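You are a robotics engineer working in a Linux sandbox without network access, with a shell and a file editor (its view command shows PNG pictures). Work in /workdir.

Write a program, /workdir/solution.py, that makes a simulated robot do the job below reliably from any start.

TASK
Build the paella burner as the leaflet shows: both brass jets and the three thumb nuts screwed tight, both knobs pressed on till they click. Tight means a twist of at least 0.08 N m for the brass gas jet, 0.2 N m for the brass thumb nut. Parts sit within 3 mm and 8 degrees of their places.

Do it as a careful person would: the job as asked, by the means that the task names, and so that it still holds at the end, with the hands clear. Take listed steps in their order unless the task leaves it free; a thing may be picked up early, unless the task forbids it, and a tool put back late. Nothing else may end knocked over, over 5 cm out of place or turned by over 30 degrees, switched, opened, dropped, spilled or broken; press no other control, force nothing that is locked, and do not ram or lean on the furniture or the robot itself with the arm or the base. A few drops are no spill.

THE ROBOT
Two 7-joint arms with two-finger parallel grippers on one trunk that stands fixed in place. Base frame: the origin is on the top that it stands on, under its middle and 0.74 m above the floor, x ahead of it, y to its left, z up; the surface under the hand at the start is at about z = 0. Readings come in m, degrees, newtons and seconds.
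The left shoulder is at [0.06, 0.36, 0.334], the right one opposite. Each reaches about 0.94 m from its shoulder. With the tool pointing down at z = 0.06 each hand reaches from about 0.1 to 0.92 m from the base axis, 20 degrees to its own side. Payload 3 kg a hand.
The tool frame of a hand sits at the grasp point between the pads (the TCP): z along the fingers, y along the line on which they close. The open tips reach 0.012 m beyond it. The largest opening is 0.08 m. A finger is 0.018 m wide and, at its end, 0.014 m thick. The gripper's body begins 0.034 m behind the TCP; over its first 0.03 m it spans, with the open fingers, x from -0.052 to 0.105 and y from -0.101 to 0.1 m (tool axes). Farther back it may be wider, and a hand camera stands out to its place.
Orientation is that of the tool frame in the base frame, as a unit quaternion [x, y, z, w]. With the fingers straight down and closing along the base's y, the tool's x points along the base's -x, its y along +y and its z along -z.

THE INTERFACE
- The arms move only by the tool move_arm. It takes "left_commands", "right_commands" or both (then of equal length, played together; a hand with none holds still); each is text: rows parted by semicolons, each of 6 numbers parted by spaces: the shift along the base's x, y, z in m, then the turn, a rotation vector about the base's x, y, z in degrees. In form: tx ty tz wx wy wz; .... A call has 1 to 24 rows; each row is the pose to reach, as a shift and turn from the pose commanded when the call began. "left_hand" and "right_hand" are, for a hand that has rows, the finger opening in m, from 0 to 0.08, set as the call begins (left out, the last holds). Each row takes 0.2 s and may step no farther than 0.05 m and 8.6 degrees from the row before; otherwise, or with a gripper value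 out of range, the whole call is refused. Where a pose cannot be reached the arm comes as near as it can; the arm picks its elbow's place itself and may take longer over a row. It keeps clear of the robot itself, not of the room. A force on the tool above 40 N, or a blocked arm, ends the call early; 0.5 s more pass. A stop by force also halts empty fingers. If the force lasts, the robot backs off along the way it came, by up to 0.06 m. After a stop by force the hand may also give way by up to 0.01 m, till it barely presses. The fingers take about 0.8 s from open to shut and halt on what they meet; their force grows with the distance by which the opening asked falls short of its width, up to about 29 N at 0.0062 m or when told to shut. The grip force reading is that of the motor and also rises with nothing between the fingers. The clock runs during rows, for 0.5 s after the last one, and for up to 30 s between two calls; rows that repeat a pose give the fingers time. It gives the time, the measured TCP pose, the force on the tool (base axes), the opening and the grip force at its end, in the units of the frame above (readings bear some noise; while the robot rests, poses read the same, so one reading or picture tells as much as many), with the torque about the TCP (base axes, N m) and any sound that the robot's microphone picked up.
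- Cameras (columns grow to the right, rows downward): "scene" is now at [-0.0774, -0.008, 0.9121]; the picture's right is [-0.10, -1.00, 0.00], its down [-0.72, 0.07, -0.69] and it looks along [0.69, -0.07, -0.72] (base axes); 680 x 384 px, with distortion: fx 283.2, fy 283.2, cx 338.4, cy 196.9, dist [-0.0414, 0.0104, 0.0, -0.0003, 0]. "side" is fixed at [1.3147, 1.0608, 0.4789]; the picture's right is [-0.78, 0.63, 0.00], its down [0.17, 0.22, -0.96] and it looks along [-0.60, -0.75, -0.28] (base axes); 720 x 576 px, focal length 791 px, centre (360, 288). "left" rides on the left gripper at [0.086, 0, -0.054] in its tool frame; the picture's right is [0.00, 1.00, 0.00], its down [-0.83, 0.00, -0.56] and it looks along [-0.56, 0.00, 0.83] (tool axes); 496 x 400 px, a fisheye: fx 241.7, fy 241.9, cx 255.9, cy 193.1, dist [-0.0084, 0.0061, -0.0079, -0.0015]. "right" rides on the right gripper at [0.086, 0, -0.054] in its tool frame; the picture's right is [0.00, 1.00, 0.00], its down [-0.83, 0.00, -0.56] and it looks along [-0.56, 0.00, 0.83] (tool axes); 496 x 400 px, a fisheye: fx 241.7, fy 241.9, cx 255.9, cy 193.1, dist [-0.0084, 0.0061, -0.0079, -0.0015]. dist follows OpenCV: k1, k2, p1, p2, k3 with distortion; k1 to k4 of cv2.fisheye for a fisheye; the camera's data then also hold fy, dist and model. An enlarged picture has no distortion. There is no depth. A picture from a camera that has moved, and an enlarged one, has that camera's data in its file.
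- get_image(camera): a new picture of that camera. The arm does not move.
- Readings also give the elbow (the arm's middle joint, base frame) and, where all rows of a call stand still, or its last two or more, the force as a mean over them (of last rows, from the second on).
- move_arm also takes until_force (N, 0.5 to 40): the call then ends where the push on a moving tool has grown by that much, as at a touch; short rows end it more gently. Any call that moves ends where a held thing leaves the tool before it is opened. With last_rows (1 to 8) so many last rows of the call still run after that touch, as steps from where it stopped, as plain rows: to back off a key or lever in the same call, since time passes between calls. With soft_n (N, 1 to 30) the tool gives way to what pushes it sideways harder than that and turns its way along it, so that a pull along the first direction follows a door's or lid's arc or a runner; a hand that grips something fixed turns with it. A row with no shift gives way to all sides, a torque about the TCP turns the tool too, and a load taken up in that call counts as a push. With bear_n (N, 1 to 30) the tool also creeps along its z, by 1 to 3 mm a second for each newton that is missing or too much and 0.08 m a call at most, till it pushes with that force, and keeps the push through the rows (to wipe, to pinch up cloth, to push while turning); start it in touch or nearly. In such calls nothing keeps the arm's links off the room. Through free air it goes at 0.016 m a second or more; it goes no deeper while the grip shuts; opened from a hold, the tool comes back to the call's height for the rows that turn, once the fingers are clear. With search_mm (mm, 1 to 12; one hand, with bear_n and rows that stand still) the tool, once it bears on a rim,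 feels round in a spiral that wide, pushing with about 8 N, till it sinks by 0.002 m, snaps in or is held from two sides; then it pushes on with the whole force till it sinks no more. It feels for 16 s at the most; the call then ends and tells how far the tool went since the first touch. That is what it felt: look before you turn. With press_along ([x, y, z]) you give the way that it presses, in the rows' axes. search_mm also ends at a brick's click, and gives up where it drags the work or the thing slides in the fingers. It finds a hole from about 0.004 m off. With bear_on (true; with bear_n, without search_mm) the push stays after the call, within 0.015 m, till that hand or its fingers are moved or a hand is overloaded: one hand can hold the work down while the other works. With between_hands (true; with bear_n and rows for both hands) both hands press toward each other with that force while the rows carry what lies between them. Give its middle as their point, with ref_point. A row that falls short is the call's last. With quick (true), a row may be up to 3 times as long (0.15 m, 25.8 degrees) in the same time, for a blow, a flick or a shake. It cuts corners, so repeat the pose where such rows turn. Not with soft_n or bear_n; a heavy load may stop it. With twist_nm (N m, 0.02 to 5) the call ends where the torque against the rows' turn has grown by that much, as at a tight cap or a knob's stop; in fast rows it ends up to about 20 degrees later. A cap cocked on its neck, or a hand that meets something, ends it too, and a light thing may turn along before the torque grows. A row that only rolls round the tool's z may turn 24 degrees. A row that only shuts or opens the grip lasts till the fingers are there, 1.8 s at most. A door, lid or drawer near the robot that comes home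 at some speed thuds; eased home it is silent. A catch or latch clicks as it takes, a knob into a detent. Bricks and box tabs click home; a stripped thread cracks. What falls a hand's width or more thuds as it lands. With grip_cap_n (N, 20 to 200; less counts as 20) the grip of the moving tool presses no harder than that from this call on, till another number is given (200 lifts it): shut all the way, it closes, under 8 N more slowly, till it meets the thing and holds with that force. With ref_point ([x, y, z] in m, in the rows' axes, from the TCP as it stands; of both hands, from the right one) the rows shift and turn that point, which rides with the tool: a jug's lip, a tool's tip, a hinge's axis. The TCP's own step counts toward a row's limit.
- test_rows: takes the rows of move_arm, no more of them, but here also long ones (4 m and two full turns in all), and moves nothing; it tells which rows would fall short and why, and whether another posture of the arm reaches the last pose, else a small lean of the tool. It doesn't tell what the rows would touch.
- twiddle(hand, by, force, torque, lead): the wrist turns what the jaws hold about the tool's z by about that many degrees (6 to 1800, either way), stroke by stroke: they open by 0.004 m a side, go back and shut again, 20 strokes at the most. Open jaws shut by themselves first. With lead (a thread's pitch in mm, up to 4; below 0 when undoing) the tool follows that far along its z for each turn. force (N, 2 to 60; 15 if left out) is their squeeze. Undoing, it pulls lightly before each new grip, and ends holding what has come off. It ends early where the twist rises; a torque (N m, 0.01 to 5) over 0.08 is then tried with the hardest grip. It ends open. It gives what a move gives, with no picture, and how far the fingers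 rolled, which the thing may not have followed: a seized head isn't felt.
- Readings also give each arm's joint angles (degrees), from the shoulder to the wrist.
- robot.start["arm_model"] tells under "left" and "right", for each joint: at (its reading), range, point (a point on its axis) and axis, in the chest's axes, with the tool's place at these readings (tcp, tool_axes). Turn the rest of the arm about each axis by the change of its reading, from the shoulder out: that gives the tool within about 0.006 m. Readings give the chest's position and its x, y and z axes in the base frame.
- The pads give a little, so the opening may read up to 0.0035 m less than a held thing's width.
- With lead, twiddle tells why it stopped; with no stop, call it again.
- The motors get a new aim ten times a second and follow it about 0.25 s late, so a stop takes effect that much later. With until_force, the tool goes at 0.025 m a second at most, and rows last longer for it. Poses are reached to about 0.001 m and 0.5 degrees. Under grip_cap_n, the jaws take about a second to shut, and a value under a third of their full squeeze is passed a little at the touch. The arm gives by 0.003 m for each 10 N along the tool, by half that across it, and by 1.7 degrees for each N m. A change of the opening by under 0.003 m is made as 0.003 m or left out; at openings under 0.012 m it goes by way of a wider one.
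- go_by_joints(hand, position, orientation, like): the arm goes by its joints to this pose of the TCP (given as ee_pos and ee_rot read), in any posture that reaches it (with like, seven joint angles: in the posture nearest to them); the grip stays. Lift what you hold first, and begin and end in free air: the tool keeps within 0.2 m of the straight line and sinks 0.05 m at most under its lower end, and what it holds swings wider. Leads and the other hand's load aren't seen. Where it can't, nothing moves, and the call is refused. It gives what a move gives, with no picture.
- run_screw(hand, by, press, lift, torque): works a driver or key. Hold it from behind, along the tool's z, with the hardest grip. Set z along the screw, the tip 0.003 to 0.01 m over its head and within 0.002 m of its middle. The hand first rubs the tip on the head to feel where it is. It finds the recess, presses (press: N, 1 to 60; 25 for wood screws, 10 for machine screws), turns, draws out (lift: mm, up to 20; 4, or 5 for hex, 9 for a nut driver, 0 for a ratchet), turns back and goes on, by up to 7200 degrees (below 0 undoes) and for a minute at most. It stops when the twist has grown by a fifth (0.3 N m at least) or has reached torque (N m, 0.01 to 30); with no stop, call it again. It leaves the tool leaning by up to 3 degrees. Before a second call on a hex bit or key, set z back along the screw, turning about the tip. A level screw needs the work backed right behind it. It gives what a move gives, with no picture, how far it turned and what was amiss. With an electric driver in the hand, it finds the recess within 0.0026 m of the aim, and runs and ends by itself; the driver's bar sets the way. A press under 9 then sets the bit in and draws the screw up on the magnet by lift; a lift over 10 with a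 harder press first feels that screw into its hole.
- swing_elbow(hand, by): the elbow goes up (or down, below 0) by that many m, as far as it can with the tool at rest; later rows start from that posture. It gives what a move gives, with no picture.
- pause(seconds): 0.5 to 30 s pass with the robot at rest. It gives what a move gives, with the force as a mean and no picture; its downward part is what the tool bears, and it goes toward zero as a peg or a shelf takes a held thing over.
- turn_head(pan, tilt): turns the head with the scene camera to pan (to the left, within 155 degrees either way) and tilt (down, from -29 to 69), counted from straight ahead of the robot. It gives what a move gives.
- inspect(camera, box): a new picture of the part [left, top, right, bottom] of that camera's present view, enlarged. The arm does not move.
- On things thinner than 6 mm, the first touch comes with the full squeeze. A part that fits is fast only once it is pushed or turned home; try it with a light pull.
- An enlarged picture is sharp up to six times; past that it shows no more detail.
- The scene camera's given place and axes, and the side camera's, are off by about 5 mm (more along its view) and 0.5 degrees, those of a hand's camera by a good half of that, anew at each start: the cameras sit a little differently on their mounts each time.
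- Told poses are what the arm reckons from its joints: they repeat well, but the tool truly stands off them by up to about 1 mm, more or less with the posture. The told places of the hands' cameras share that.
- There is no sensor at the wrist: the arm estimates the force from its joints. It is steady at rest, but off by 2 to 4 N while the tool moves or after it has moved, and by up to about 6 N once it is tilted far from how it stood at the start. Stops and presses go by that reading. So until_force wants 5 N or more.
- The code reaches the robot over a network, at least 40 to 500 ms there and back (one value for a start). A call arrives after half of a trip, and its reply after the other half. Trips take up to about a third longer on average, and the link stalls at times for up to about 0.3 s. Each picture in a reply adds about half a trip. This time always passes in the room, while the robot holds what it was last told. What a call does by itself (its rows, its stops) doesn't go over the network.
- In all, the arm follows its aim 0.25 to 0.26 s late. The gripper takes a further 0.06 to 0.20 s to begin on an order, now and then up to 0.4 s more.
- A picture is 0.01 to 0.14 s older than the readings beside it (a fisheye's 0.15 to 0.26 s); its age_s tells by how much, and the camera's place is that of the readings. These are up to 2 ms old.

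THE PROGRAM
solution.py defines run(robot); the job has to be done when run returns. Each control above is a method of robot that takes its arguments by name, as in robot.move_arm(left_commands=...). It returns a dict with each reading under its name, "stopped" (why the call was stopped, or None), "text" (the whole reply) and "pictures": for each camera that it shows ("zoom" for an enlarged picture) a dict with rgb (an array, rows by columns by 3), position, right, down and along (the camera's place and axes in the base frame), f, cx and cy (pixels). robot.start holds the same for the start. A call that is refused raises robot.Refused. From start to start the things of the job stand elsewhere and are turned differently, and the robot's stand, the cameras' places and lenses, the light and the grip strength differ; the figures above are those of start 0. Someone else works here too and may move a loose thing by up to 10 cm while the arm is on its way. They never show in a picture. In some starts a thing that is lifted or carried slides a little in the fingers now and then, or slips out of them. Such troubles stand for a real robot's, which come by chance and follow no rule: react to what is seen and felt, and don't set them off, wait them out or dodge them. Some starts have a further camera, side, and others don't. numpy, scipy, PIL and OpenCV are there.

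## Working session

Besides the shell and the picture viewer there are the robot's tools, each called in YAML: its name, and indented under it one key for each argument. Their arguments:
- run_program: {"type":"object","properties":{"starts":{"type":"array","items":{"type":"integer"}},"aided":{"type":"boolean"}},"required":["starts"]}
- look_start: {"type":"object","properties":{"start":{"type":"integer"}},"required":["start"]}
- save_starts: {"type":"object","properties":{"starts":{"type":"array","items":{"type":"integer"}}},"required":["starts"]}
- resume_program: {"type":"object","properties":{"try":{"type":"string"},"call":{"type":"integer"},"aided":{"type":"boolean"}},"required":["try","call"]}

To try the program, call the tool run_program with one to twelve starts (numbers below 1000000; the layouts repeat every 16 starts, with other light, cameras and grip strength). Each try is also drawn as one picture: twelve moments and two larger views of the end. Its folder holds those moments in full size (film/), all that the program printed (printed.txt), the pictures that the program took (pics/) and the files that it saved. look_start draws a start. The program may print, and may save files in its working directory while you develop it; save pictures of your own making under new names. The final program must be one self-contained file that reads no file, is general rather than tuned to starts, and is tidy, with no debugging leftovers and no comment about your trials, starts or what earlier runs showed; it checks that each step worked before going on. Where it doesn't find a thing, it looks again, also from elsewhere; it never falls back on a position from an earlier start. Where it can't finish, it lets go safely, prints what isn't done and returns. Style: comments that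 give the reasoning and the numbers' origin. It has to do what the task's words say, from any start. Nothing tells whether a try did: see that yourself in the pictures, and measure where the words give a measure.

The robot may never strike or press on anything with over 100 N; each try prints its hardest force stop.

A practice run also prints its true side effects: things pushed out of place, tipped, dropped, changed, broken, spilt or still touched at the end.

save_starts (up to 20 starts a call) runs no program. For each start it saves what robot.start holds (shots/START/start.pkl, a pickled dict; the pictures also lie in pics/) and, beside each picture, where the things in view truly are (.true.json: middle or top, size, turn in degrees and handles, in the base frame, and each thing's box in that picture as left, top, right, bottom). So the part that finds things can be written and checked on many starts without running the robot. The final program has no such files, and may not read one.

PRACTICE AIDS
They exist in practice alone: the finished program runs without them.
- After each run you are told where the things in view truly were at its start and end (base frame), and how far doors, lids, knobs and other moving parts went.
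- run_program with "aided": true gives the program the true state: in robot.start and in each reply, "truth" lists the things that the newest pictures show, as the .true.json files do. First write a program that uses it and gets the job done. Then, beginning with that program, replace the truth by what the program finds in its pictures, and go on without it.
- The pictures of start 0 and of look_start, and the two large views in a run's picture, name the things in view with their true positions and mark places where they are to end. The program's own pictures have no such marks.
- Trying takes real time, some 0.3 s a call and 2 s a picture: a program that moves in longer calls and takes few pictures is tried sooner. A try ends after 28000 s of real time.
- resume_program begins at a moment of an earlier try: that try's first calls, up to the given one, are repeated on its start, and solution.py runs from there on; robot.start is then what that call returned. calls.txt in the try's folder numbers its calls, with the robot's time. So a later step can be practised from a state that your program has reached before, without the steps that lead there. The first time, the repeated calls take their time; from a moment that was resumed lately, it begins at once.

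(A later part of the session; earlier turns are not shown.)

run_program:
  starts: [1,2]

```text
start 1: the program ran to its end; ended at 66 s after 26 calls; force stops 0; side effects: none; picture: runs/010_start1/film.png
truly, at the start (base frame, m): paella burner base middle [0.525, -0.075, 0.045], turned 90.0 degrees; air collar middle [0.657, -0.36, 0.022], turned 90.0 degrees; small burner ring middle [0.506, -0.386, 0.019], turned -30.0 degrees; air collar middle [0.657, -0.295, 0.022], turned 90.0 degrees; large burner ring middle [0.506, -0.384, 0.019], turned 30.0 degrees; iron pan rest middle [0.599, 0.178, 0.022], turned 90.0 degrees; wind guard middle [0.541, 0.199, 0.039], turned 90.0 degrees; iron pan rest middle [0.599, 0.3, 0.022], turned 90.0 degrees; wind guard middle [0.486, 0.199, 0.039], turned 90.0 degrees; iron pan rest middle [0.659, 0.178, 0.022], turned 90.0 degrees; wind guard middle [0.431, 0.199, 0.039], turned 90.0 degrees; brass gas jet middle [0.657, -0.475, 0.014], turned 90.0 degrees; red gas knob middle [0.659, 0.267, 0.015], turned 90.0 degrees; brass gas jet middle [0.657, -0.42, 0.014], turned 90.0 degrees; red gas knob middle [0.659, 0.329, 0.015], turned 90.0 degrees; brass thumb nut middle [0.545, 0.329, 0.012], turned 90.0 degrees
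truly, at the end (base frame, m): paella burner base middle [0.525, -0.075, 0.045], turned 90.0 degrees; air collar middle [0.657, -0.36, 0.022], turned 90.0 degrees; small burner ring middle [0.506, -0.386, 0.019], turned -30.0 degrees; air collar middle [0.657, -0.295, 0.022], turned 90.0 degrees; large burner ring middle [0.506, -0.384, 0.019], turned 30.0 degrees; iron pan rest middle [0.599, 0.178, 0.022], turned 90.0 degrees; wind guard middle [0.541, 0.199, 0.039], turned 90.0 degrees; iron pan rest middle [0.599, 0.3, 0.022], turned 90.0 degrees; wind guard middle [0.486, 0.199, 0.039], turned 90.0 degrees; iron pan rest middle [0.659, 0.178, 0.022], turned 90.0 degrees; wind guard middle [0.431, 0.199, 0.039], turned 90.0 degrees; brass gas jet middle [0.657, -0.475, 0.014], turned 90.0 degrees; red gas knob middle [0.659, 0.267, 0.015], turned 90.0 degrees; brass gas jet middle [0.657, -0.42, 0.014], turned 90.0 degrees; red gas knob middle [0.659, 0.329, 0.015], turned 90.0 degrees; brass thumb nut middle [0.545, 0.329, 0.012], turned 90.0 degrees
01) q 0.43
[14 29s]   fit#13 measure_loose/detect small ring [14] (503.99 -384.54 3.35) yaw -30.49 lean (0.02 -0.06) q 0.95
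[14 29s]   fit#15 measure_loose/detect pan rest [14] (536.17 -478.35 4.05) yaw 169.85 lean (-0.00 0.02) q 0.26
[14 29s]   fit#17 measure_loose/detect pan rest [14] (543.29 -299.03 3.84) yaw 149.51 lean (-0.00 0.01) q 0.28
[14 29s]   fit#19 measure_loose/detect pan rest [14] (745.15 -602.92 3.77) yaw 80.13 lean (-0.02 0.00) q 0.35
[14 29s]   fit#21 measure_loose/detect pan rest [14] (505.56 -289.02 3.82) yaw -20.08 lean (-0.00 -0.00) q 0.41
[14 29s]   fit#23 measure_loose/detect air collar [14] (658.60 -360.82 4.04) yaw -0.53 lean (0.02 0.03) q 0.88
[14 29s]   fit#25 measure_loose/detect air collar [14] (659.09 -295.72 4.16) yaw -0.53 lean (0.01 0.06) q 0.89
[14 29s]   fit#27 measure_loose/detect thumb nut [14] (654.43 -471.28 4.06) yaw -0.53 lean (-0.01 0.01) q 0.52
[14 29s]   fit#29 measure_loose/detect thumb nut [14] (653.98 -419.00 4.05) yaw -0.53 lean (-0.01 0.01) q 0.52
[14 29s]   fit#31 measure_loose/detect jet [14] (657.88 -420.86 3.81) yaw -0.53 lean (0.00 -0.01) q 0.83
[14 29s]   fit#33 measure_loose/detect jet [14] (657.32 -475.90 3.72) yaw -0.53 lean (0.00 -0.02) q 0.86
[23 58s]   fit#34 calibrate/g base [17, 19, 21, 23] (497.74 -74.51 -0.00) yaw -0.27 lean (0.00 -0.00) q 0.79
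[23 58s] mount left [-2.73  1.42  1.89] [0.18 0.1  0.25] (-83.68 -2.03 53.97) yaw 90.62 lean (-0.47 145.87)
[26 66s]   fit#36 measure_loose/detect wind guard [26] (526.73 199.17 3.89) yaw 179.51 lean (-0.03 -0.06) q 0.92
[26 66s]   fit#38 measure_loose/detect pan rest [26] (598.94 206.64 3.84) yaw -90.27 lean (0.03 -0.01) q 0.93
[26 66s]   fit#40 measure_loose/detect pan rest [26] (599.95 328.82 3.85) yaw -90.38 lean (0.04 0.02) q 0.96
[26 66s]   fit#42 measure_loose/detect pan rest [26] (659.28 206.22 3.54) yaw -90.33 lean (0.01 -0.02) q 0.91
[26 66s]   fit#44 measure_loose/detect knob [26] (659.51 266.48 3.53) yaw -0.27 lean (0.01 -0.02) q 0.84
[26 66s]   fit#46 measure_loose/detect knob [26] (659.91 328.58 3.90) yaw -0.27 lean (-0.00 -0.04) q 0.82
[26 66s]   fit#48 measure_loose/detect thumb nut [26] (545.58 329.14 3.78) yaw -0.27 lean (0.00 0.01) q 0.82
[26 66s]   fit#50 measure_loose/detect thumb nut [26] (488.47 329.87 3.98) yaw -0.27 lean (0.02 0.00) q 0.82
[26 66s]   fit#52 measure_loose/detect thumb nut [26] (430.67 330.40 3.82) yaw -0.27 lean (0.01 0.02) q 0.72
[26 66s] == checkpoint jet
[26 66s] halted
[26 66s] real time 69 cpu 22 views 11

start 2: the program ran to its end; ended at 66 s after 26 calls; force stops 0; side effects: none; picture: runs/010_start2/film.png
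truly, at the start (base frame, m): paella burner base middle [0.561, 0.027, 0.045], turned 90.0 degrees; air collar middle [0.657, -0.26, 0.022], turned 90.0 degrees; small burner ring middle [0.506, -0.286, 0.019], turned -30.0 degrees; air collar middle [0.657, -0.195, 0.022], turned 90.0 degrees; large burner ring middle [0.506, -0.284, 0.019], turned 30.0 degrees; iron pan rest middle [0.597, 0.276, 0.022], turned 90.0 degrees; wind guard middle [0.539, 0.297, 0.039], turned 90.0 degrees; iron pan rest middle [0.597, 0.398, 0.022], turned 90.0 degrees; wind guard middle [0.484, 0.297, 0.039], turned 90.0 degrees; iron pan rest middle [0.657, 0.276, 0.022], turned 90.0 degrees; wind guard middle [0.429, 0.297, 0.039], turned 90.0 degrees; brass gas jet middle [0.657, -0.375, 0.014], turned 90.0 degrees; red gas knob middle [0.657, 0.365, 0.015], turned 90.0 degrees; brass gas jet middle [0.657, -0.32, 0.014], turned 90.0 degrees; red gas knob middle [0.657, 0.427, 0.015], turned 90.0 degrees; brass thumb nut middle [0.543, 0.427, 0.012], turned 90.0 degrees
truly, at the end (base frame, m): paella burner base middle [0.561, 0.027, 0.045], turned 90.0 degrees; air collar middle [0.657, -0.26, 0.022], turned 90.0 degrees; small burner ring middle [0.506, -0.286, 0.019], turned -30.0 degrees; air collar middle [0.657, -0.195, 0.022], turned 90.0 degrees; large burner ring middle [0.506, -0.284, 0.019], turned 30.0 degrees; iron pan rest middle [0.597, 0.276, 0.022], turned 90.0 degrees; wind guard middle [0.539, 0.297, 0.039], turned 90.0 degrees; iron pan rest middle [0.597, 0.398, 0.022], turned 90.0 degrees; wind guard middle [0.484, 0.297, 0.039], turned 90.0 degrees; iron pan rest middle [0.657, 0.276, 0.022], turned 90.0 degrees; wind guard middle [0.429, 0.297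, 0.039], turned 90.0 degrees; brass gas jet middle [0.657, -0.375, 0.014], turned 90.0 degrees; red gas knob middle [0.657, 0.365, 0.015], turned 90.0 degrees; brass gas jet middle [0.657, -0.32, 0.014], turned 90.0 degrees; red gas knob middle [0.657, 0.427, 0.015], turned 90.0 degrees; brass thumb nut middle [0.543, 0.427, 0.012], turned 90.0 degrees
 (-0.87 145.95)
[14 28s]   fit#4 measure_loose/detect large ring [14] (503.33 -285.13 4.07) yaw 30.18 lean (0.09 -0.12) q 0.98
[14 28s]   fit#6 measure_loose/detect wind guard [14] (512.82 -354.00 3.76) yaw -79.14 lean (-0.15 -0.02) q 0.48
[14 28s]   fit#8 measure_loose/detect wind guard [14] (566.98 -293.70 3.74) yaw -9.09 lean (-0.00 -0.06) q 0.53
[14 28s]   fit#11 measure_loose/detect small ring [14] (503.39 -285.13 3.66) yaw -29.79 lean (0.00 -0.05) q 0.96
[14 28s]   fit#13 measure_loose/detect pan rest [14] (510.72 -189.54 3.97) yaw -159.49 lean (0.04 0.03) q 0.42
[14 28s]   fit#15 measure_loose/detect pan rest [14] (590.48 -83.53 4.00) yaw 50.70 lean (0.01 -0.01) q 0.37
[14 28s]   fit#17 measure_loose/detect pan rest [14] (606.32 -58.03 4.18) yaw -120.42 lean (-0.02 -0.00) q 0.53
[14 28s]   fit#19 measure_loose/detect air collar [14] (657.70 -194.33 3.57) yaw 0.33 lean (-0.02 0.07) q 0.9
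[14 28s]   fit#21 measure_loose/detect air collar [14] (657.86 -259.50 3.54) yaw 0.33 lean (0.03 0.06) q 0.86
[14 28s]   fit#23 measure_loose/detect thumb nut [14] (655.13 -315.12 4.39) yaw 0.33 lean (-0.00 0.01) q 0.41
[14 28s]   fit#25 measure_loose/detect thumb nut [14] (655.32 -370.14 4.36) yaw 0.33 lean (-0.00 0.03) q 0.51
[14 28s]   fit#27 measure_loose/detect jet [14] (657.72 -374.72 3.98) yaw 0.33 lean (-0.00 -0.01) q 0.81
[14 28s]   fit#29 measure_loose/detect jet [14] (657.80 -319.67 3.92) yaw 0.33 lean (0.01 -0.01) q 0.71
[23 57s]   fit#30 calibrate/g base [17, 19, 21, 23] (532.71 26.68 -0.00) yaw 0.15 lean (0.00 0.00) q 0.78
[23 57s] mount left [-0.   -2.31  2.83] [ 0.25 -0.03 -0.02] (-86.72 -0.50 50.86) yaw 89.80 lean (0.22 146.08)
[26 65s]   fit#32 measure_loose/detect wind guard [26] (523.98 296.54 3.72) yaw 179.97 lean (-0.05 -0.13) q 0.83
[26 65s]   fit#34 measure_loose/detect pan rest [26] (655.62 304.79 4.02) yaw -89.87 lean (0.02 -0.01) q 0.95
[26 65s]   fit#36 measure_loose/detect knob [26] (655.92 364.62 3.40) yaw 0.15 lean (0.00 -0.04) q 0.85
[26 65s]   fit#38 measure_loose/detect knob [26] (655.96 426.70 3.44) yaw 0.15 lean (0.01 -0.05) q 0.84
[26 65s]   fit#40 measure_loose/detect thumb nut [26] (542.09 426.32 4.18) yaw 0.15 lean (0.01 -0.01) q 0.77
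[26 65s]   fit#42 measure_loose/detect thumb nut [26] (484.59 426.37 4.28) yaw 0.15 lean (0.01 -0.00) q 0.76
[26 65s]   fit#44 measure_loose/detect thumb nut [26] (427.90 426.34 4.50) yaw 0.15 lean (0.04 0.03) q 0.76
[26 65s] == checkpoint jet
[26 65s] halted
[26 65s] real time 68 cpu 23 views 11
```

```bash
cd /workdir/src; wc -l *; cat mk.sh; cat a_shapes.py
```

```text
  271 a_shapes.py
  234 b_vision.py
  144 c_arm.py
  492 d_job.py
    6 mk.sh
   91 z_debug.py
 1238 total
#!/bin/bash
# mk.sh 'extra python'  -> development build;  mk.sh final -> the program alone
cd /workdir/src
if [ "$1" = final ]; then cat a_shapes.py b_vision.py c_arm.py d_job.py > ../solution.py
else { cat a_shapes.py b_vision.py c_arm.py d_job.py z_debug.py; echo "$1"; } > ../solution.py; fi
python3 -m py_compile ../solution.py && wc -l ../solution.py
"""Builds the paella burner in the leaflet's order, guided by the two hand cameras.

Every thing has a mesh whose edges are fitted to enlarged pictures. Just before a part goes in,
it and the base are measured in the same pictures, so the errors of arm and camera cancel. It is
then lowered by touch, and looked at again once the hand has let go.

Lengths are in mm and angles in degrees; only Arm talks to the robot, in metres. A pose is a 4 x 4
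matrix. A hand's frame has its origin at the TCP, z up the fingers, y along the line on which they
close and x pointing away from the camera.
"""
import functools
from dataclasses import dataclass

import cv2
import numpy as np
from numpy.linalg import inv, norm
from scipy.spatial import cKDTree
from scipy.spatial.transform import Rotation


# ---------------------------------------------------------------------------------------- poses

def turn(vector):
    return Rotation.from_rotvec(vector, degrees=True).as_matrix()


def rotvec(matrix):
    return Rotation.from_matrix(matrix[:3, :3]).as_rotvec(degrees=True)


def frame(at=(0, 0, 0), yaw=0, lean=(0, 0, 0)):
    """The pose that is turned by yaw about the vertical, then leant by a rotation vector."""
    pose = np.eye(4)
    pose[:3, :3] = turn(lean) @ turn((0, 0, yaw))
    pose[:3, 3] = at
    return pose


def lean_of(pose):
    axis = np.cross((0, 0, 1), pose[:3, 2])
    size = norm(axis)
    return axis / size * np.degrees(np.arctan2(size, pose[2, 2])) if size > 1e-9 else np.zeros(3)


def yaw_of(pose):
    upright = turn(-lean_of(pose)) @ pose[:3, :3]
    return np.degrees(np.arctan2(upright[1, 0], upright[0, 0]))


def raised(pose, height):
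    return frame((0, 0, height)) @ pose


def apply(pose, points):
    return points @ pose[:3, :3].T + pose[:3, 3]


def polar(radius, angle, z=0):
    return np.array([radius * np.cos(np.radians(angle)), radius * np.sin(np.radians(angle)), z])


def wrap(angle):
    return (angle + 180) % 360 - 180


# --------------------------------------------------------------------------------------- meshes

def loft(loops, closed=False):
    """The solid (corners, triangles) skinned over loops of equal length; closed makes a ring."""
    loops = np.asarray(loops, float)
    m, n = loops.shape[:2]
    i, j = np.mgrid[:m if closed else m - 1, :n].reshape(2, -1)
    a, b = i * n + j, i * n + (j + 1) % n
    c, d = (b + n) % (m * n), (a + n) % (m * n)
    corners, faces = loops.reshape(-1, 3), np.r_[np.c_[a, b, c], np.c_[a, c, d]]
    if not closed:
        k, last, hub = np.arange(n), (m - 1) * n, np.full(n, m * n)
        corners = np.r_[corners, loops[[0, -1]].mean(1)]
        faces = np.r_[faces, np.c_[hub, (k + 1) % n, k],
                      np.c_[hub + 1, last + k, last + (k + 1) % n]]
    outward = np.linalg.det(corners[faces]).sum() > 0
    return corners, faces if outward else faces[:, ::-1]


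def lathe(profile, at=(0, 0, 0), sides=28, closed=False):
    """A solid of revolution from (radius, z) pairs."""
    angles = np.arange(sides) * 360 / sides
    return loft([[polar(r, a, z) + at for a in angles] for r, z in profile], closed)


def oblong(half_x, half_y, z, at=(0, 0, 0), yaw=0):
    loop = [(half_x, half_y, z), (-half_x, half_y, z), (-half_x, -half_y, z), (half_x, -half_y, z)]
    return apply(frame(at, yaw), np.array(loop))


def block(half_x, half_y, bottom, top, at=(0, 0, 0), yaw=0):
    return loft([oblong(half_x, half_y, z, at, yaw) for z in (bottom, top)])


class Shape:
    """A triangle mesh. slack is the share by which its apparent width may be off."""

    def __init__(self, solids, slack=0.001):
        starts = np.cumsum([0] + [len(corners) for corners, _ in solids])
        self.corners = np.concatenate([corners for corners, _ in solids])
        self.faces = np.concatenate([faces + start for (_, faces), start in zip(solids, starts)])
        self.slack = slack
        low, high = self.corners.min(0), self.corners.max(0)
        self.middle = (low + high) / 2
        self.radius = norm(self.corners - self.middle, axis=1).max()
        triangles = self.corners[self.faces]
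        self.centres = triangles.mean(1)
        self.areas = np.cross(triangles[:, 1] - triangles[:, 0], triangles[:, 2] - triangles[:, 0])
        # The solids are closed, so sorting lists every edge twice in a row, once for each face.
        pairs = np.sort(self.faces[:, [0, 1, 1, 2, 2, 0]].reshape(-1, 2), axis=1)
        order = np.lexsort(pairs.T)
        self.edges, self.sides = pairs[order][::2], (order // 3).reshape(-1, 2)
        normals = self.areas / norm(self.areas, axis=1, keepdims=True)
        # Facets that meet at under 28 degrees stand for a smooth surface and show no line.
        self.sharp = normals[self.sides].prod(1).sum(1) < np.cos(np.radians(28))

    def cloud(self):
        """Points about 3 mm apart along all edges, for keeping clear of the shape."""
        points = np.concatenate([np.linspace(a, b, int(norm(b - a) / 2) + 2)
                                 for a, b in self.corners[self.edges]])
        points = points[np.argsort(-points[:, 2])]
        return points[np.unique(np.round(points / 3), axis=0, return_index=True)[1]]

    def facing(self, eye):
        return ((eye - self.centres) * self.areas).sum(1)


# -------------------------------------------------------------------------------------- the kit
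# The kit's sizes were measured in enlarged pictures, to about 0.2 mm. The base's frame lies on
# the table under the middle of the disc, with x toward the valve box.

STUDS = ((40, -30), (88, 30))           # radius and bearing, of the small and the large ring
POSTS = (300, 60, 180)                  # bearings, at radius 122
GUARDS = (0, 120, 240)                  # bearings, at radius 135, with pins 33 degrees each way
SPINDLES = ((174, -35), (174, 35))


def base_shape():
    rim = [polar(145.9, a) for a in np.linspace(24.5, 335.5, 80)]
    rim = np.array(rim + [(160, -60.5, 0), (160, 60.5, 0)])
    solids = [loft([rim, rim + (0, 0, 8)])]
    # The valve box is 52 x 130 x 36.4, with its edges rounded by 4.
    arc = np.linspace(0, 90, 5)
    hubs = oblong(22, 60.8, 0, (173.9, 0, 0))
    levels = [(4, 0)] + [(0.1 + 3.9 * np.cos(a), 32.4 + 4 * np.sin(a)) for a in np.radians(arc)]
    solids.append(loft([[hub + polar(r, 90 * k + a, z) for k, hub in enumerate(hubs) for a in arc]
                        for r, z in levels]))
    for spot in SPINDLES:
        solids.append(lathe([(3.45, 36.4), (3.45, 46.2), (2.35, 48.4)], (*spot, 0), 20))
    for radius, bearing in STUDS:
        at = polar(radius, bearing)
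        solids.append(lathe([(11.5, 8), (11.5, 16.15), (10.65, 17)], at))
        solids.append(lathe([(2.9, 17), (2.9, 24.9), (2, 26)], at, 20))
        socket = [(9.85, 8), (9.85, 46.5), (9.35, 47), (6.95, 47), (5.7, 45.8), (5.7, 33)]
        solids += [lathe(socket, polar(radius, bearing + a)) for a in (120, 240)]
    for bearing in POSTS:
        at = polar(122, bearing)
        solids.append(lathe([(10.9, 8), (10.9, 64), (9.9, 65)], at))
        solids.append(block(5.5, 5.5, 65, 76.4, at, bearing))
        solids.append(lathe([(3, 76.4), (3, 87.4), (2, 89)], at, 20))
    for bearing in GUARDS:
        pin = [(3, 8), (3, 27.3), (1.4, 30)]
        solids += [lathe(pin, polar(135, bearing + a), 20) for a in (-33, 33)]
    return Shape(solids, slack=0.0003)


def ring_shapes(radius, ports):
    """The ring, the same without its ports, and its feet alone. x points to the spigot."""
    section = [(radius + x, 21 + z) for x, z, _ in (polar(8.9, a) for a in range(0, 360, 18))]
    tube = [lathe(section, sides=72, closed=True)]
    feet = [lathe([(11.65, 0), (11.65, 13)], (radius, 0, 0)),
            lathe([(15, 13), (15, 25)], (radius, 0, 0))]
    for bearing in (120, 240):
        feet.append(lathe([(4.8, 0), (4.8, 12)], polar(radius, bearing), 16))
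        feet.append(lathe([(8.6, 12), (8.6, 16)], polar(radius, bearing), 16))
    dots = [lathe([(1.15, 29.8), (1.15, 30)], polar(radius, 360 * k / ports), 8)
            for k in range(ports)]
    return Shape(tube + feet + dots), Shape(tube + feet), Shape(feet)


def rest_shape():
    """The origin lies under the square hole, and x points to the tall block."""
    head = loft([oblong(h, h, z) for h, z in ((6.4, 0), (11.75, 0), (11.75, 11.6), (6.4, 11.6))],
                closed=True)
    sections = ((11.75, 11.75, 11.4), (37.6, 37.6, 11.4), (40, 39.9, 35.4), (65.6, 69.6, 35.4))
    arm = loft([[(foot, -5.8, 0), (foot, 5.8, 0), (top, 5.8, z), (top, -5.8, z)]
                for foot, top, z in sections])
    return Shape([head, arm], slack=0.003)


def guard_shape():
    """The origin lies under the middle of the plate, and x points to its convex side."""
    hub = np.array((-135, 0, 0))
    section = ((133.45, 0), (136.55, 0), (136.55, 70), (133.45, 70))
    plate = loft([[polar(r, a, z) + hub for r, z in section] for a in np.linspace(-30.6, 30.6, 25)])
    tube = [(3.65, 0), (7.15, 0), (7.15, 29.2), (3.65, 29.2)]
    return Shape([plate] + [lathe(tube, polar(135, a) + hub, closed=True) for a in (-33, 33)])


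# Jet, nut and knob have flutes 6 % deep: they get their mean radius, and slack for the rest.
JET_SHAPE = Shape([lathe([(7.3, 0), (7.35, 13.8), (2.95, 20), (0.9, 20), (0.9, 19)])], slack=0.02)
NUT_SHAPE = Shape([lathe([(8, 0), (8, 3.5), (11.6, 3.5), (12.6, 4.7), (12.6, 13.8), (11.5, 15),
                          (4.15, 15), (3.33, 14.2), (3.33, 8)], sides=36)], slack=0.003)
KNOB_SHAPE = Shape([lathe([(15.9, 0), (14.9, 19), (12.7, 21)], sides=36)], slack=0.008)
COLLAR_SHAPE = Shape([lathe([(12.5, 0), (16, 0), (16.5, 0.5), (16.5, 36.5), (16, 37), (13.5, 37),
                             (12.5, 36)], sides=36, closed=True)], slack=0.002)
BASE_SHAPE = base_shape()


@dataclass(eq=False)
class Kind:
    name: str
    shape: Shape
    colour: str
    seats: list             # where such parts end, in the base's frame
    entry: float            # height over the seat at which the part is clear of the base
    width: float            # between the pads
    grasps: list            # the hand's poses in the part's frame
    symmetry: int = 360     # a turn by this much about its axis changes nothing
    twist: float = 0        # N m to which it is screwed down
    clicks: bool = False
    feet: tuple = ((0, 0, 0),)      # the points that have to meet something on the base
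    rough: Shape = None     # the shape without fine detail, for a first fit
    key: Shape = None       # the little that tells the yaw of a nearly round part

    @property
    def round(self):
        return self.symmetry < 360


def all_round(height):
    return [frame((0, 0, height), yaw) for yaw in range(0, 360, 10)]


def both_ways(at, yaw):
    return [frame(at, yaw), frame(at, yaw + 180)]


def ring_kind(name, stud, ports):
    radius, bearing = stud
    shape, rough, key = ring_shapes(radius, ports)
    # The boss over the spigot has the only upright walls, which keep the ring from drooping.
    return Kind(name, shape, 'dark', [frame((0, 0, 35), bearing)], 12, 30,
                both_ways((radius, 0, 24), 90), feet=[polar(radius, a) for a in (0, 120, 240)],
                rough=rough, key=key)


# In the leaflet's order. The twists are the task's, with a margin for the wrist's rough estimate.
KINDS = (
    Kind('jet', JET_SHAPE, 'brass', [frame(polar(r, a, 17)) for r, a in STUDS], 9, 14.5,
         all_round(16), symmetry=10, twist=0.12),
    Kind('air collar', COLLAR_SHAPE, 'steel', [frame(polar(r, a, 8)) for r, a in STUDS], 29, 33,
         all_round(34), symmetry=90),
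    ring_kind('small ring', STUDS[0], 28),
    ring_kind('large ring', STUDS[1], 61),
    Kind('pan rest', rest_shape(), 'dark', [frame(polar(122, a, 65), a + 180) for a in POSTS], 24,
         12, both_ways((50, 0, 29), 0)),
    Kind('thumb nut', NUT_SHAPE, 'brass', [frame(polar(122, a, 77)) for a in POSTS], 12, 25.5,
         all_round(15), symmetry=10, twist=0.25),
    Kind('wind guard', guard_shape(), 'steel', [frame(polar(135, a, 8), a) for a in GUARDS], 22, 3,
         [grasp for a in (0, -5, 5) for grasp in both_ways(polar(135, a, 64) - (135, 0, 0), a + 90)],
         feet=[polar(135, a) - (135, 0, 0) for a in (-33, 33)]),
    Kind('knob', KNOB_SHAPE, 'red', [frame((*spot, 37)) for spot in SPINDLES], 12, 30.5,
         all_round(18), symmetry=30, clicks=True),
)
```

```bash
cd /workdir/src; cat b_vision.py
```

```text
# --------------------------------------------------------------------------------------- seeing

def gripper_shape(opening):
    """What the fingers and the palm hide from the hand's own camera."""
    fingers = [loft([oblong(9.5, 8, -10, (0, side * (opening / 2 + 7.5), 0)),
                     oblong(10, 9, 9, (0, side * (opening / 2 + 8.5), 0)),
                     oblong(13, 15, 37, (0, side * (opening / 2 + 14.5), 0))]) for side in (-1, 1)]
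    return Shape(fingers + [block(27, 105, 35, 100)])


class View:
    """An enlarged picture from a hand's camera, with the hand's pose at that moment."""

    def __init__(self, picture, hand, mount, opening):
        self.rgb, self.hand, self.mount = picture['rgb'], hand, mount
        self.f = picture['f']
        self.centre = np.array([picture['cx'], picture['cy']]) - 0.5
        self.size = np.array(self.rgb.shape[1::-1])
        self.gripper = (gripper_shape(opening), hand)
        # The square root evens out the grain, and lifts edges that lie in the shade.
        self.levels = [cv2.GaussianBlur(16 * np.sqrt(self.rgb.astype(np.float32) + 4), (0, 0), 0.8)]
        for _ in range(4):
            self.levels.append(cv2.pyrDown(self.levels[-1]))
        self.floors = [max(1.5, 2.5 * np.median(norm(np.diff(level, axis=1), axis=2)) / 3 ** 0.5)
                       for level in self.levels]
        self.nearness = functools.cache(self.nearness)

    @property
    def camera(self):
        return self.hand @ self.mount

    def project(self, points):
        """Pixels and depths."""
        camera = self.camera
        local = (points - camera[:3, 3]) @ camera[:3, :3]
        return local[..., :2] / np.maximum(local[..., 2:], 1) * self.f + self.centre, local[..., 2]

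    def shows(self, points, margin=4):
        pixels, depths = self.project(points)
        return ((pixels > margin) & (pixels < self.size - 1 - margin)).all(-1) & (depths > 20)

    def scale(self, point):
        """Pixels per mm at that point."""
        return self.f / max(self.project(point)[1], 20)

    def hidden(self, points, bodies):
        """Which points lie more than a mm behind one of these (shape, pose)."""
        pixels, depths = self.project(points)
        result = np.zeros(len(points), bool)
        for shape, pose in bodies if len(points) else ():
            corners, ranges = self.project(apply(pose, shape.corners))
            faces = shape.faces[shape.facing(apply(inv(pose), self.camera[:3, 3])) > 0]
            low, high, near = corners[faces].min(1), corners[faces].max(1), ranges[faces].min(1)
            keep = ((near > 5) & (near < depths.max()) & (high > pixels.min(0)).all(1)
                    & (low < pixels.max(0)).all(1))
            faces, low, high = faces[keep], low[keep], high[keep]
            u, v = pixels[:, :1], pixels[:, 1:]
            i, j = np.nonzero((u >= low[:, 0]) & (u <= high[:, 0])
                              & (v >= low[:, 1]) & (v <= high[:, 1]))
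            arms = corners[faces[j]] - pixels[i, None]
            a, b = arms[:, [1, 2, 0]], arms[:, [2, 0, 1]]
            shares = a[..., 0] * b[..., 1] - a[..., 1] * b[..., 0]
            shares /= shares.sum(1, keepdims=True) + 1e-12
            covered = (shares / ranges[faces[j]]).sum(1) * (depths[i] - 1.2) > 1
            result[i[(shares >= 0).all(1) & covered]] = True
        return result

    def outline(self, shape, pose, others=(), spacing=4.0):
        """Points on the shape's visible contours and creases, and their normals in the picture."""
        corners = apply(pose, shape.corners)
        pixels, depths = self.project(corners)
        first, second = (shape.facing(apply(inv(pose), self.camera[:3, 3])) > 0)[shape.sides].T
        edges = shape.edges[(first != second) | (shape.sharp & first & second)]
        ends = pixels[edges]
        edges = edges[(depths[edges] > 20).all(1) & (ends.max(1) > 0).all(1)
                      & (ends.min(1) < self.size).all(1)]
        runs = pixels[edges[:, 1]] - pixels[edges[:, 0]]
        lengths = norm(runs, axis=1)
        marks = np.r_[0, np.cumsum(lengths)]
        along = np.arange(spacing / 2, marks[-1], spacing)
        k = np.searchsorted(marks, along) - 1
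        share = ((along - marks[k]) / lengths[k])[:, None]
        points = corners[edges[k, 0]] * (1 - share) + corners[edges[k, 1]] * share
        normals = runs[k, ::-1] * (-1, 1) / lengths[k, None]
        keep = self.shows(points)
        keep[keep] = ~self.hidden(points[keep], [(shape, pose), self.gripper, *others])
        return points[keep], normals[keep]

    def edges_near(self, pixels, normals, reach):
        """Offset along each normal to the likeliest edge within reach pixels, and its strength."""
        level = int(np.clip(np.ceil(np.log2(reach / 7)), 0, 4))
        pixels, reach = pixels / 2 ** level, reach / 2 ** level
        steps = np.arange(-reach - 1.5, reach + 1.51, 0.5)
        profile = 0
        for aside in (-1.5, 0, 1.5):
            line = pixels + aside * normals[:, ::-1] * (-1, 1)
            where = (line[:, None] + steps[:, None] * normals[:, None]).astype(np.float32)
            profile = profile + cv2.remap(self.levels[level], where, None, cv2.INTER_CUBIC,
                                          borderMode=cv2.BORDER_REPLICATE) / 3
        slope = norm(profile[:, 2:] - profile[:, :-2], axis=2) / 3 ** 0.5
        before, here, after, steps = slope[:, :-2], slope[:, 1:-1], slope[:, 2:], steps[2:-2]
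        peaks = (here >= before) & (here > after) & (here > self.floors[level])
        merit = peaks * np.sqrt(here) * np.exp(-0.5 * (steps / (0.6 * reach)) ** 2)
        best = np.arange(len(pixels)), merit.argmax(1)
        a, b, c = before[best], here[best], after[best]
        offsets = steps[best[1]] + 0.25 * (a - c) / np.minimum(a - 2 * b + c, -1e-6)
        return offsets * 2 ** level, b * peaks[best]

    def nearness(self, level):
        """For eight directions, how near each pixel is to an edge that faces that way."""
        image = self.levels[level]
        dx, dy = (cv2.Sobel(image, cv2.CV_32F, *order) for order in ((1, 0), (0, 1)))
        floor = 8 * self.floors[level]                      # Sobel's kernel sums to 8
        edges = cv2.Canny(dx.astype(np.int16), dy.astype(np.int16), floor, 1.6 * floor,
                          L2gradient=True) > 0
        facing = np.degrees(np.arctan2((2 * dx * dy).sum(2), (dx * dx - dy * dy).sum(2)))
        gaps = [cv2.distanceTransform(np.uint8(~(edges & (abs(wrap(facing - 45 * k)) < 45))),
                                      cv2.DIST_L2, 3) for k in range(8)]
        return np.exp(-0.5 * (np.minimum(gaps, 20) / 1.8) ** 2)

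    def colours(self):
        """Masks of the kit's colours, with the light table taken for grey."""
        image = cv2.GaussianBlur(self.rgb.astype(np.float32), (0, 0), 1) + 6
        light = image.sum(2) >= np.percentile(image.sum(2), 60)
        r, g, b = np.moveaxis(image / np.median(image[light], axis=0), 2, 0)
        red, blue = r > 1.35 * g, b > 1.45 * r
        brass = ~red & (np.minimum(r, g) > 1.25 * b)
        steel = ~(red | blue | brass)
        return {'red': red, 'blue': blue, 'brass': brass, 'steel': steel,
                'dark': ~(red | brass) & (g < 0.62)}

    def surface(self, shape, pose, count):
        """Points spread evenly over what the camera sees of the shape."""
        seen = np.maximum(shape.facing(apply(inv(pose), self.camera[:3, 3])), 0)
        faces = np.searchsorted(np.cumsum(seen), (np.arange(count) + 0.5) / count * seen.sum())
        return apply(pose, shape.centres[faces])

    def read(self, image, points, *layer, level=0):
        """The values of an image at these points; 0 outside it."""
        pixels = self.project(points)[0]
        inside = ((pixels >= 0) & (pixels <= self.size - 1)).all(-1)
        limit = np.array(image.shape[:-3:-1]) - 1
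        u, v = np.moveaxis(np.clip(pixels / 2 ** level + 0.5, 0, limit).astype(int), -1, 0)
        return image[(*layer, v, u)] * inside

    def colour_share(self, shape, pose, colour, others=()):
        points = self.surface(shape, pose, 60)
        points = points[self.shows(points) & ~self.hidden(points, [self.gripper, *others])]
        return self.read(self.colours[colour], points).mean() if len(points) else 0.0

    def match(self, shape, pose, shifts, step, others=(), colour=None):
        """For each shift of the pose, the share of its outline that lies near fitting edges."""
        scale = self.scale(apply(pose, shape.middle))
        level = int(np.clip(np.round(np.log2(step * scale / 3)), 0, 4))
        points, normals = self.outline(shape, pose, others, max(3, shape.radius * scale / 20))
        scores = np.zeros(len(shifts))
        if len(points) < 8:
            return scores
        ways = np.round(np.degrees(np.arctan2(normals[:, 1], normals[:, 0])) / 22.5).astype(int) % 8
        alive = np.arange(len(shifts))
        if colour:
            surface = self.surface(shape, pose, 6) + shifts[:, None]
            alive = alive[self.read(self.colours[colour], surface).mean(1) >= 0.5]
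        # A few points weed out nine shifts in ten, and the rest are scored in full.
        for count in (20, 160):
            some = np.unique(np.linspace(0, len(points) - 1, count).astype(int))
            alive = alive[np.argsort(-scores[alive])[:None if count == 20 else len(shifts) // 10 + 50]]
            scores[:] = 0
            scores[alive] = self.read(self.nearness(level), points[some] + shifts[alive, None],
                                      ways[some], level=level).mean(1)
        return scores


def levers(gradients, points, axes):
    """How residuals change with shifts along these axes and turns about them."""
    spin = np.radians(np.cross(points - axes[:3, 3], gradients))
    return np.c_[gradients @ axes[:3, :3], spin @ axes[:3, :3]]


def nudged(pose, change, axes):
    """The pose after a shift along these axes and a turn about them."""
    return axes @ frame(change[:3], 0, change[3:6]) @ inv(axes) @ pose


def fit(shape, pose, views, spread, reaches, others=(), axes=None, mount_spread=(1e-6,) * 6):
    """Pulls the shape's outline onto the edges in the views.

    spread tells how far the pose may be off: three shifts and three turns along axes, which are
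    upright at the shape's origin if not given. Edges are sought within each of reaches (mm) in
    turn. With mount_spread, the camera's mount is corrected as well, in place. Returns the pose
    and the share of the outline that then lies on an edge, or None for it if too little shows.
    """
    axes = frame(pose[:3, 3]) if axes is None else axes
    stiffness = 1 / np.r_[spread, mount_spread, shape.slack] ** 2
    total = np.zeros(13)
    quality = None
    for reach in reaches:
        rows, offsets, weights, widths, tolerances = [], [], [], [], []
        for view in views:
            points, normals = view.outline(shape, pose, others, 3 if shape.radius < 30 else 5)
            if len(points) < 10:
                continue
            pixels, depths = view.project(points)
            scale = view.f / np.median(depths)
            width = max(reach * scale, 2.5)
            offset, strength = view.edges_near(pixels, normals, width)
            slant = (normals * (pixels - view.centre)).sum(1)
            gradients = np.c_[normals * view.f, -slant] / depths[:, None] @ view.camera[:3, :3].T
            swell = (apply(inv(pose), points) * (1, 1, 0)) @ pose[:3, :3].T
            rows.append(np.c_[levers(gradients, points, axes), -levers(gradients, points, view.camera),
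                              (gradients * swell).sum(1)])
            offsets.append(offset)
            # Neighbouring points err alike, so each counts as good to 2 pixels or 0.4 mm only.
            weights.append(strength / (strength + 4) / max(2, 0.4 * scale) ** 2)
            widths.append(np.full(len(points), 0.3 * width))
            tolerances.append(np.full(len(points), max(1, 0.3 * scale)))
        if not rows:
            return pose, None
        rows, offsets, weights, widths, tolerances = map(
            np.concatenate, (rows, offsets, weights, widths, tolerances))
        change = np.zeros(13)
        for softness in (3, 2, 1.5, 1, 1, 1):
            trust = weights / (1 + ((offsets - rows @ change) / (softness * widths)) ** 2) ** 2
            change = np.linalg.solve(rows.T @ (rows * trust[:, None]) + np.diag(stiffness),
                                     rows.T @ (trust * offsets) - stiffness * total)
        total[:12] += change[:12]
        pose = nudged(pose, change, axes)
        if max(mount_spread) > 1e-6:
            views[0].mount[:] = views[0].mount @ frame(change[6:9], 0, change[9:12])
        quality = ((weights > 0) & (abs(offsets - rows @ change) < tolerances)).mean()
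    return pose, quality
```

```bash
cd /workdir/src; cat c_arm.py
```

```text
# --------------------------------------------------------------------------------------- an arm

class Snag(Exception):
    """A step went wrong; it is begun anew from what can be seen."""


# The hand's outline as boxes (x from, x to, |y| from, |y| to, lowest z), which are open upward
# as the hand comes from above. A finger's |y| counts from its pad.
FINGER_BOXES = np.array([(-9, 9, 0, 14, -12), (-11, 11, 0, 27, 9)], float)
PALM_BOXES = np.array([(-26, 26, 0, 103, 35), (-33, 33, 0, 103, 52), (0, 54, 0, 18, 45),
                       (-107, 0, 0, 18, 49)], float)


def clearance(hand, shut, wide, cloud):
    """The least gap between the cloud and a hand whose opening goes from shut to wide."""
    x, y, z = apply(inv(hand), cloud).T
    boxes = np.r_[FINGER_BOXES + (0, 0, shut / 2, wide / 2, 0), PALM_BOXES].T[..., None]
    gaps = (np.maximum(boxes[0] - x, x - boxes[1]), np.maximum(boxes[2] - abs(y), abs(y) - boxes[3]),
            boxes[4] - z)
    return np.sqrt((np.maximum(gaps, 0) ** 2).sum(0).min(initial=1e4))


class Arm:
    def __init__(self, robot, side):
        self.robot, self.side = robot, side
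        self.sign = 1 if side == 'left' else -1
        self.shoulder = np.array([60, 360 * self.sign])
        # Beside its own shoulder and above the leaflet, the hand is out of the other's way.
        self.home = frame((340, 520 * self.sign, 320), 30 * self.sign)
        self.note(robot.start)
        self.aim = self.pose            # where the present command makes the hand settle
        self.lens = robot.start['pictures'][side]
        self.told_mount = inv(self.pose) @ self.camera_in(self.lens)
        self.mount = self.told_mount.copy()

    @staticmethod
    def camera_in(picture):
        camera = frame(1000 * np.array(picture['position']))
        axes = np.c_[picture['right'], picture['down'], picture['along']]
        camera[:3, :3] = Rotation.from_matrix(axes).as_matrix()
        return camera

    def note(self, reply):
        self.pose = frame(1000 * np.array(reply[self.side + '_ee_pos']))
        self.pose[:3, :3] = Rotation.from_quat(reply[self.side + '_ee_rot']).as_matrix() * (-1, 1, -1)
        self.opening = 1000 * reply[self.side + '_grip_width']
        self.text = reply['text']

    def call(self, name, **arguments):
        try:
            reply = getattr(self.robot, name)(**arguments)
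        except self.robot.Refused as refusal:
            raise Snag(f'{name} was refused: {refusal}') from None
        if self.side + '_ee_pos' in reply:
            self.note(reply)
        return reply

    def wrist(self, hand):
        """The wrist's distance and bearing from the shoulder, and the last joint's angle."""
        out = apply(hand, np.array((0, 0, 210)))[:2] - self.shoulder
        bearing = np.degrees(np.arctan2(out[1], out[0]))
        return norm(out), bearing, wrap(self.sign * (yaw_of(hand) - bearing) + 45) - 45

    def ease(self, hand):
        """How far the pose lies within the arm's limits, in mm or degrees; below 0 it is outside."""
        distance, _, roll = self.wrist(hand)
        # With the fingers down the arm reaches 800 mm; its last joint runs from -209 to 119.
        return min((785 - distance) / 3, distance - 250, roll + 205, 115 - roll)

    def swing(self, start, goal):
        """The turn from one pose to the other, the way round that the last joint allows."""
        (_, b0, r0), (_, b1, r1) = self.wrist(start), self.wrist(goal)
        return b1 - b0 + self.sign * (r1 - r0)

    def play(self, poses, opening=None, **options):
        """Runs through the poses. Returns why the robot stopped early, or None."""
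        if opening is not None:
            options[self.side + '_hand'] = opening / 1000
        for first in range(0, len(poses), 22):
            chunk, start = poses[first:first + 22], self.aim
            rows = [np.r_[(pose - start)[:3, 3] / 1000, rotvec(pose @ inv(start))] for pose in chunk]
            options[self.side + '_commands'] = '; '.join(
                ' '.join(f'{value:.5f}' for value in row) for row in rows)
            stopped = self.call('move_arm', **options)['stopped']
            self.aim = self.pose if stopped else chunk[-1]
            if stopped:
                return stopped
        return None

    def line(self, goal, step):
        """The poses of a straight move. A row may turn by 8.6 degrees, or roll by 24."""
        start, swing = self.aim, self.swing(self.aim, goal)
        shift, lean = (goal - start)[:3, 3], lean_of(goal) - lean_of(start)
        rolls = norm(shift) < 2 and norm(lean) < 0.5
        count = max(norm(shift) / step, (abs(swing) + norm(lean)) / (20 if rolls else 8), 1)
        return [frame(start[:3, 3] + s * shift, yaw_of(start) + s * swing, lean_of(start) + s * lean)
                for s in np.linspace(0, 1, int(np.ceil(count)) + 1)[1:]]

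    def move(self, goal, step=45, settle=False, opening=None, guard=None):
        """A move through free air; guard is the force (N) at which it gives up."""
        # The arm follows 0.25 s late and a picture is as old again: three more rows cover both.
        poses = self.line(goal, step) + [goal] * (3 if settle else 0)
        stopped = self.play(poses, opening, **({'until_force': guard} if guard else {}))
        if stopped:
            raise Snag(f'the {self.side} hand was stopped: {stopped}')
        miss = (self.pose - goal)[:3, 3]
        if norm(miss) > 8:
            raise Snag(f'the {self.side} hand fell short by {norm(miss):.0f} mm')
        if settle:
            # Friction scatters the resting place by 0.3 mm, so only a part of the miss is bias.
            self.aim = nudged(goal, 0.3 * np.r_[miss, rotvec(self.pose @ inv(goal))], frame(goal[:3, 3]))

    def feel(self, goal, force, step=1.5):
        """Moves slowly toward the goal, till the force has grown by that much. True at a touch."""
        start = self.aim
        if not self.play(self.line(goal, step), until_force=force):
            return False
        # After such a stop the command stays on its line, as far along it as the hand got.
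        way = (goal - start)[:3, 3] / norm((goal - start)[:3, 3])
        self.aim = frame(way * (way @ (self.pose - start)[:3, 3])) @ start
        return True

    def grip(self, opening):
        self.play([self.aim], opening)

    def look(self, point, radius):
        """An enlarged picture of what lies within radius of the point."""
        local = apply(inv(self.pose @ self.mount), point)
        across = np.linalg.svd(local[None])[2][1:]
        rays = local + np.array([polar(radius, a)[:2] for a in range(0, 360, 30)]) @ across
        off_axis = np.arctan2(norm(rays[:, :2], axis=1), rays[:, 2])
        pixels = (rays[:, :2] * (self.lens['f'] * off_axis / norm(rays[:, :2], axis=1))[:, None]
                  + (self.lens['cx'], self.lens['cy']))
        size = np.array(self.lens['rgb'].shape[1::-1]) - 1
        low = np.clip(pixels.min(0), 0, size - 40)
        high = np.clip(pixels.max(0), low + 40, size)
        picture = self.call('inspect', camera=self.side,
                            box=[int(v) for v in (*low, *high)])['pictures']['zoom']
        # The picture's axes are given more finely than the hand's own reading.
        hand = self.camera_in(picture) @ inv(self.told_mount)
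        hand[:3, 3] = self.pose[:3, 3]
        return View(picture, hand, self.mount, self.opening)
```

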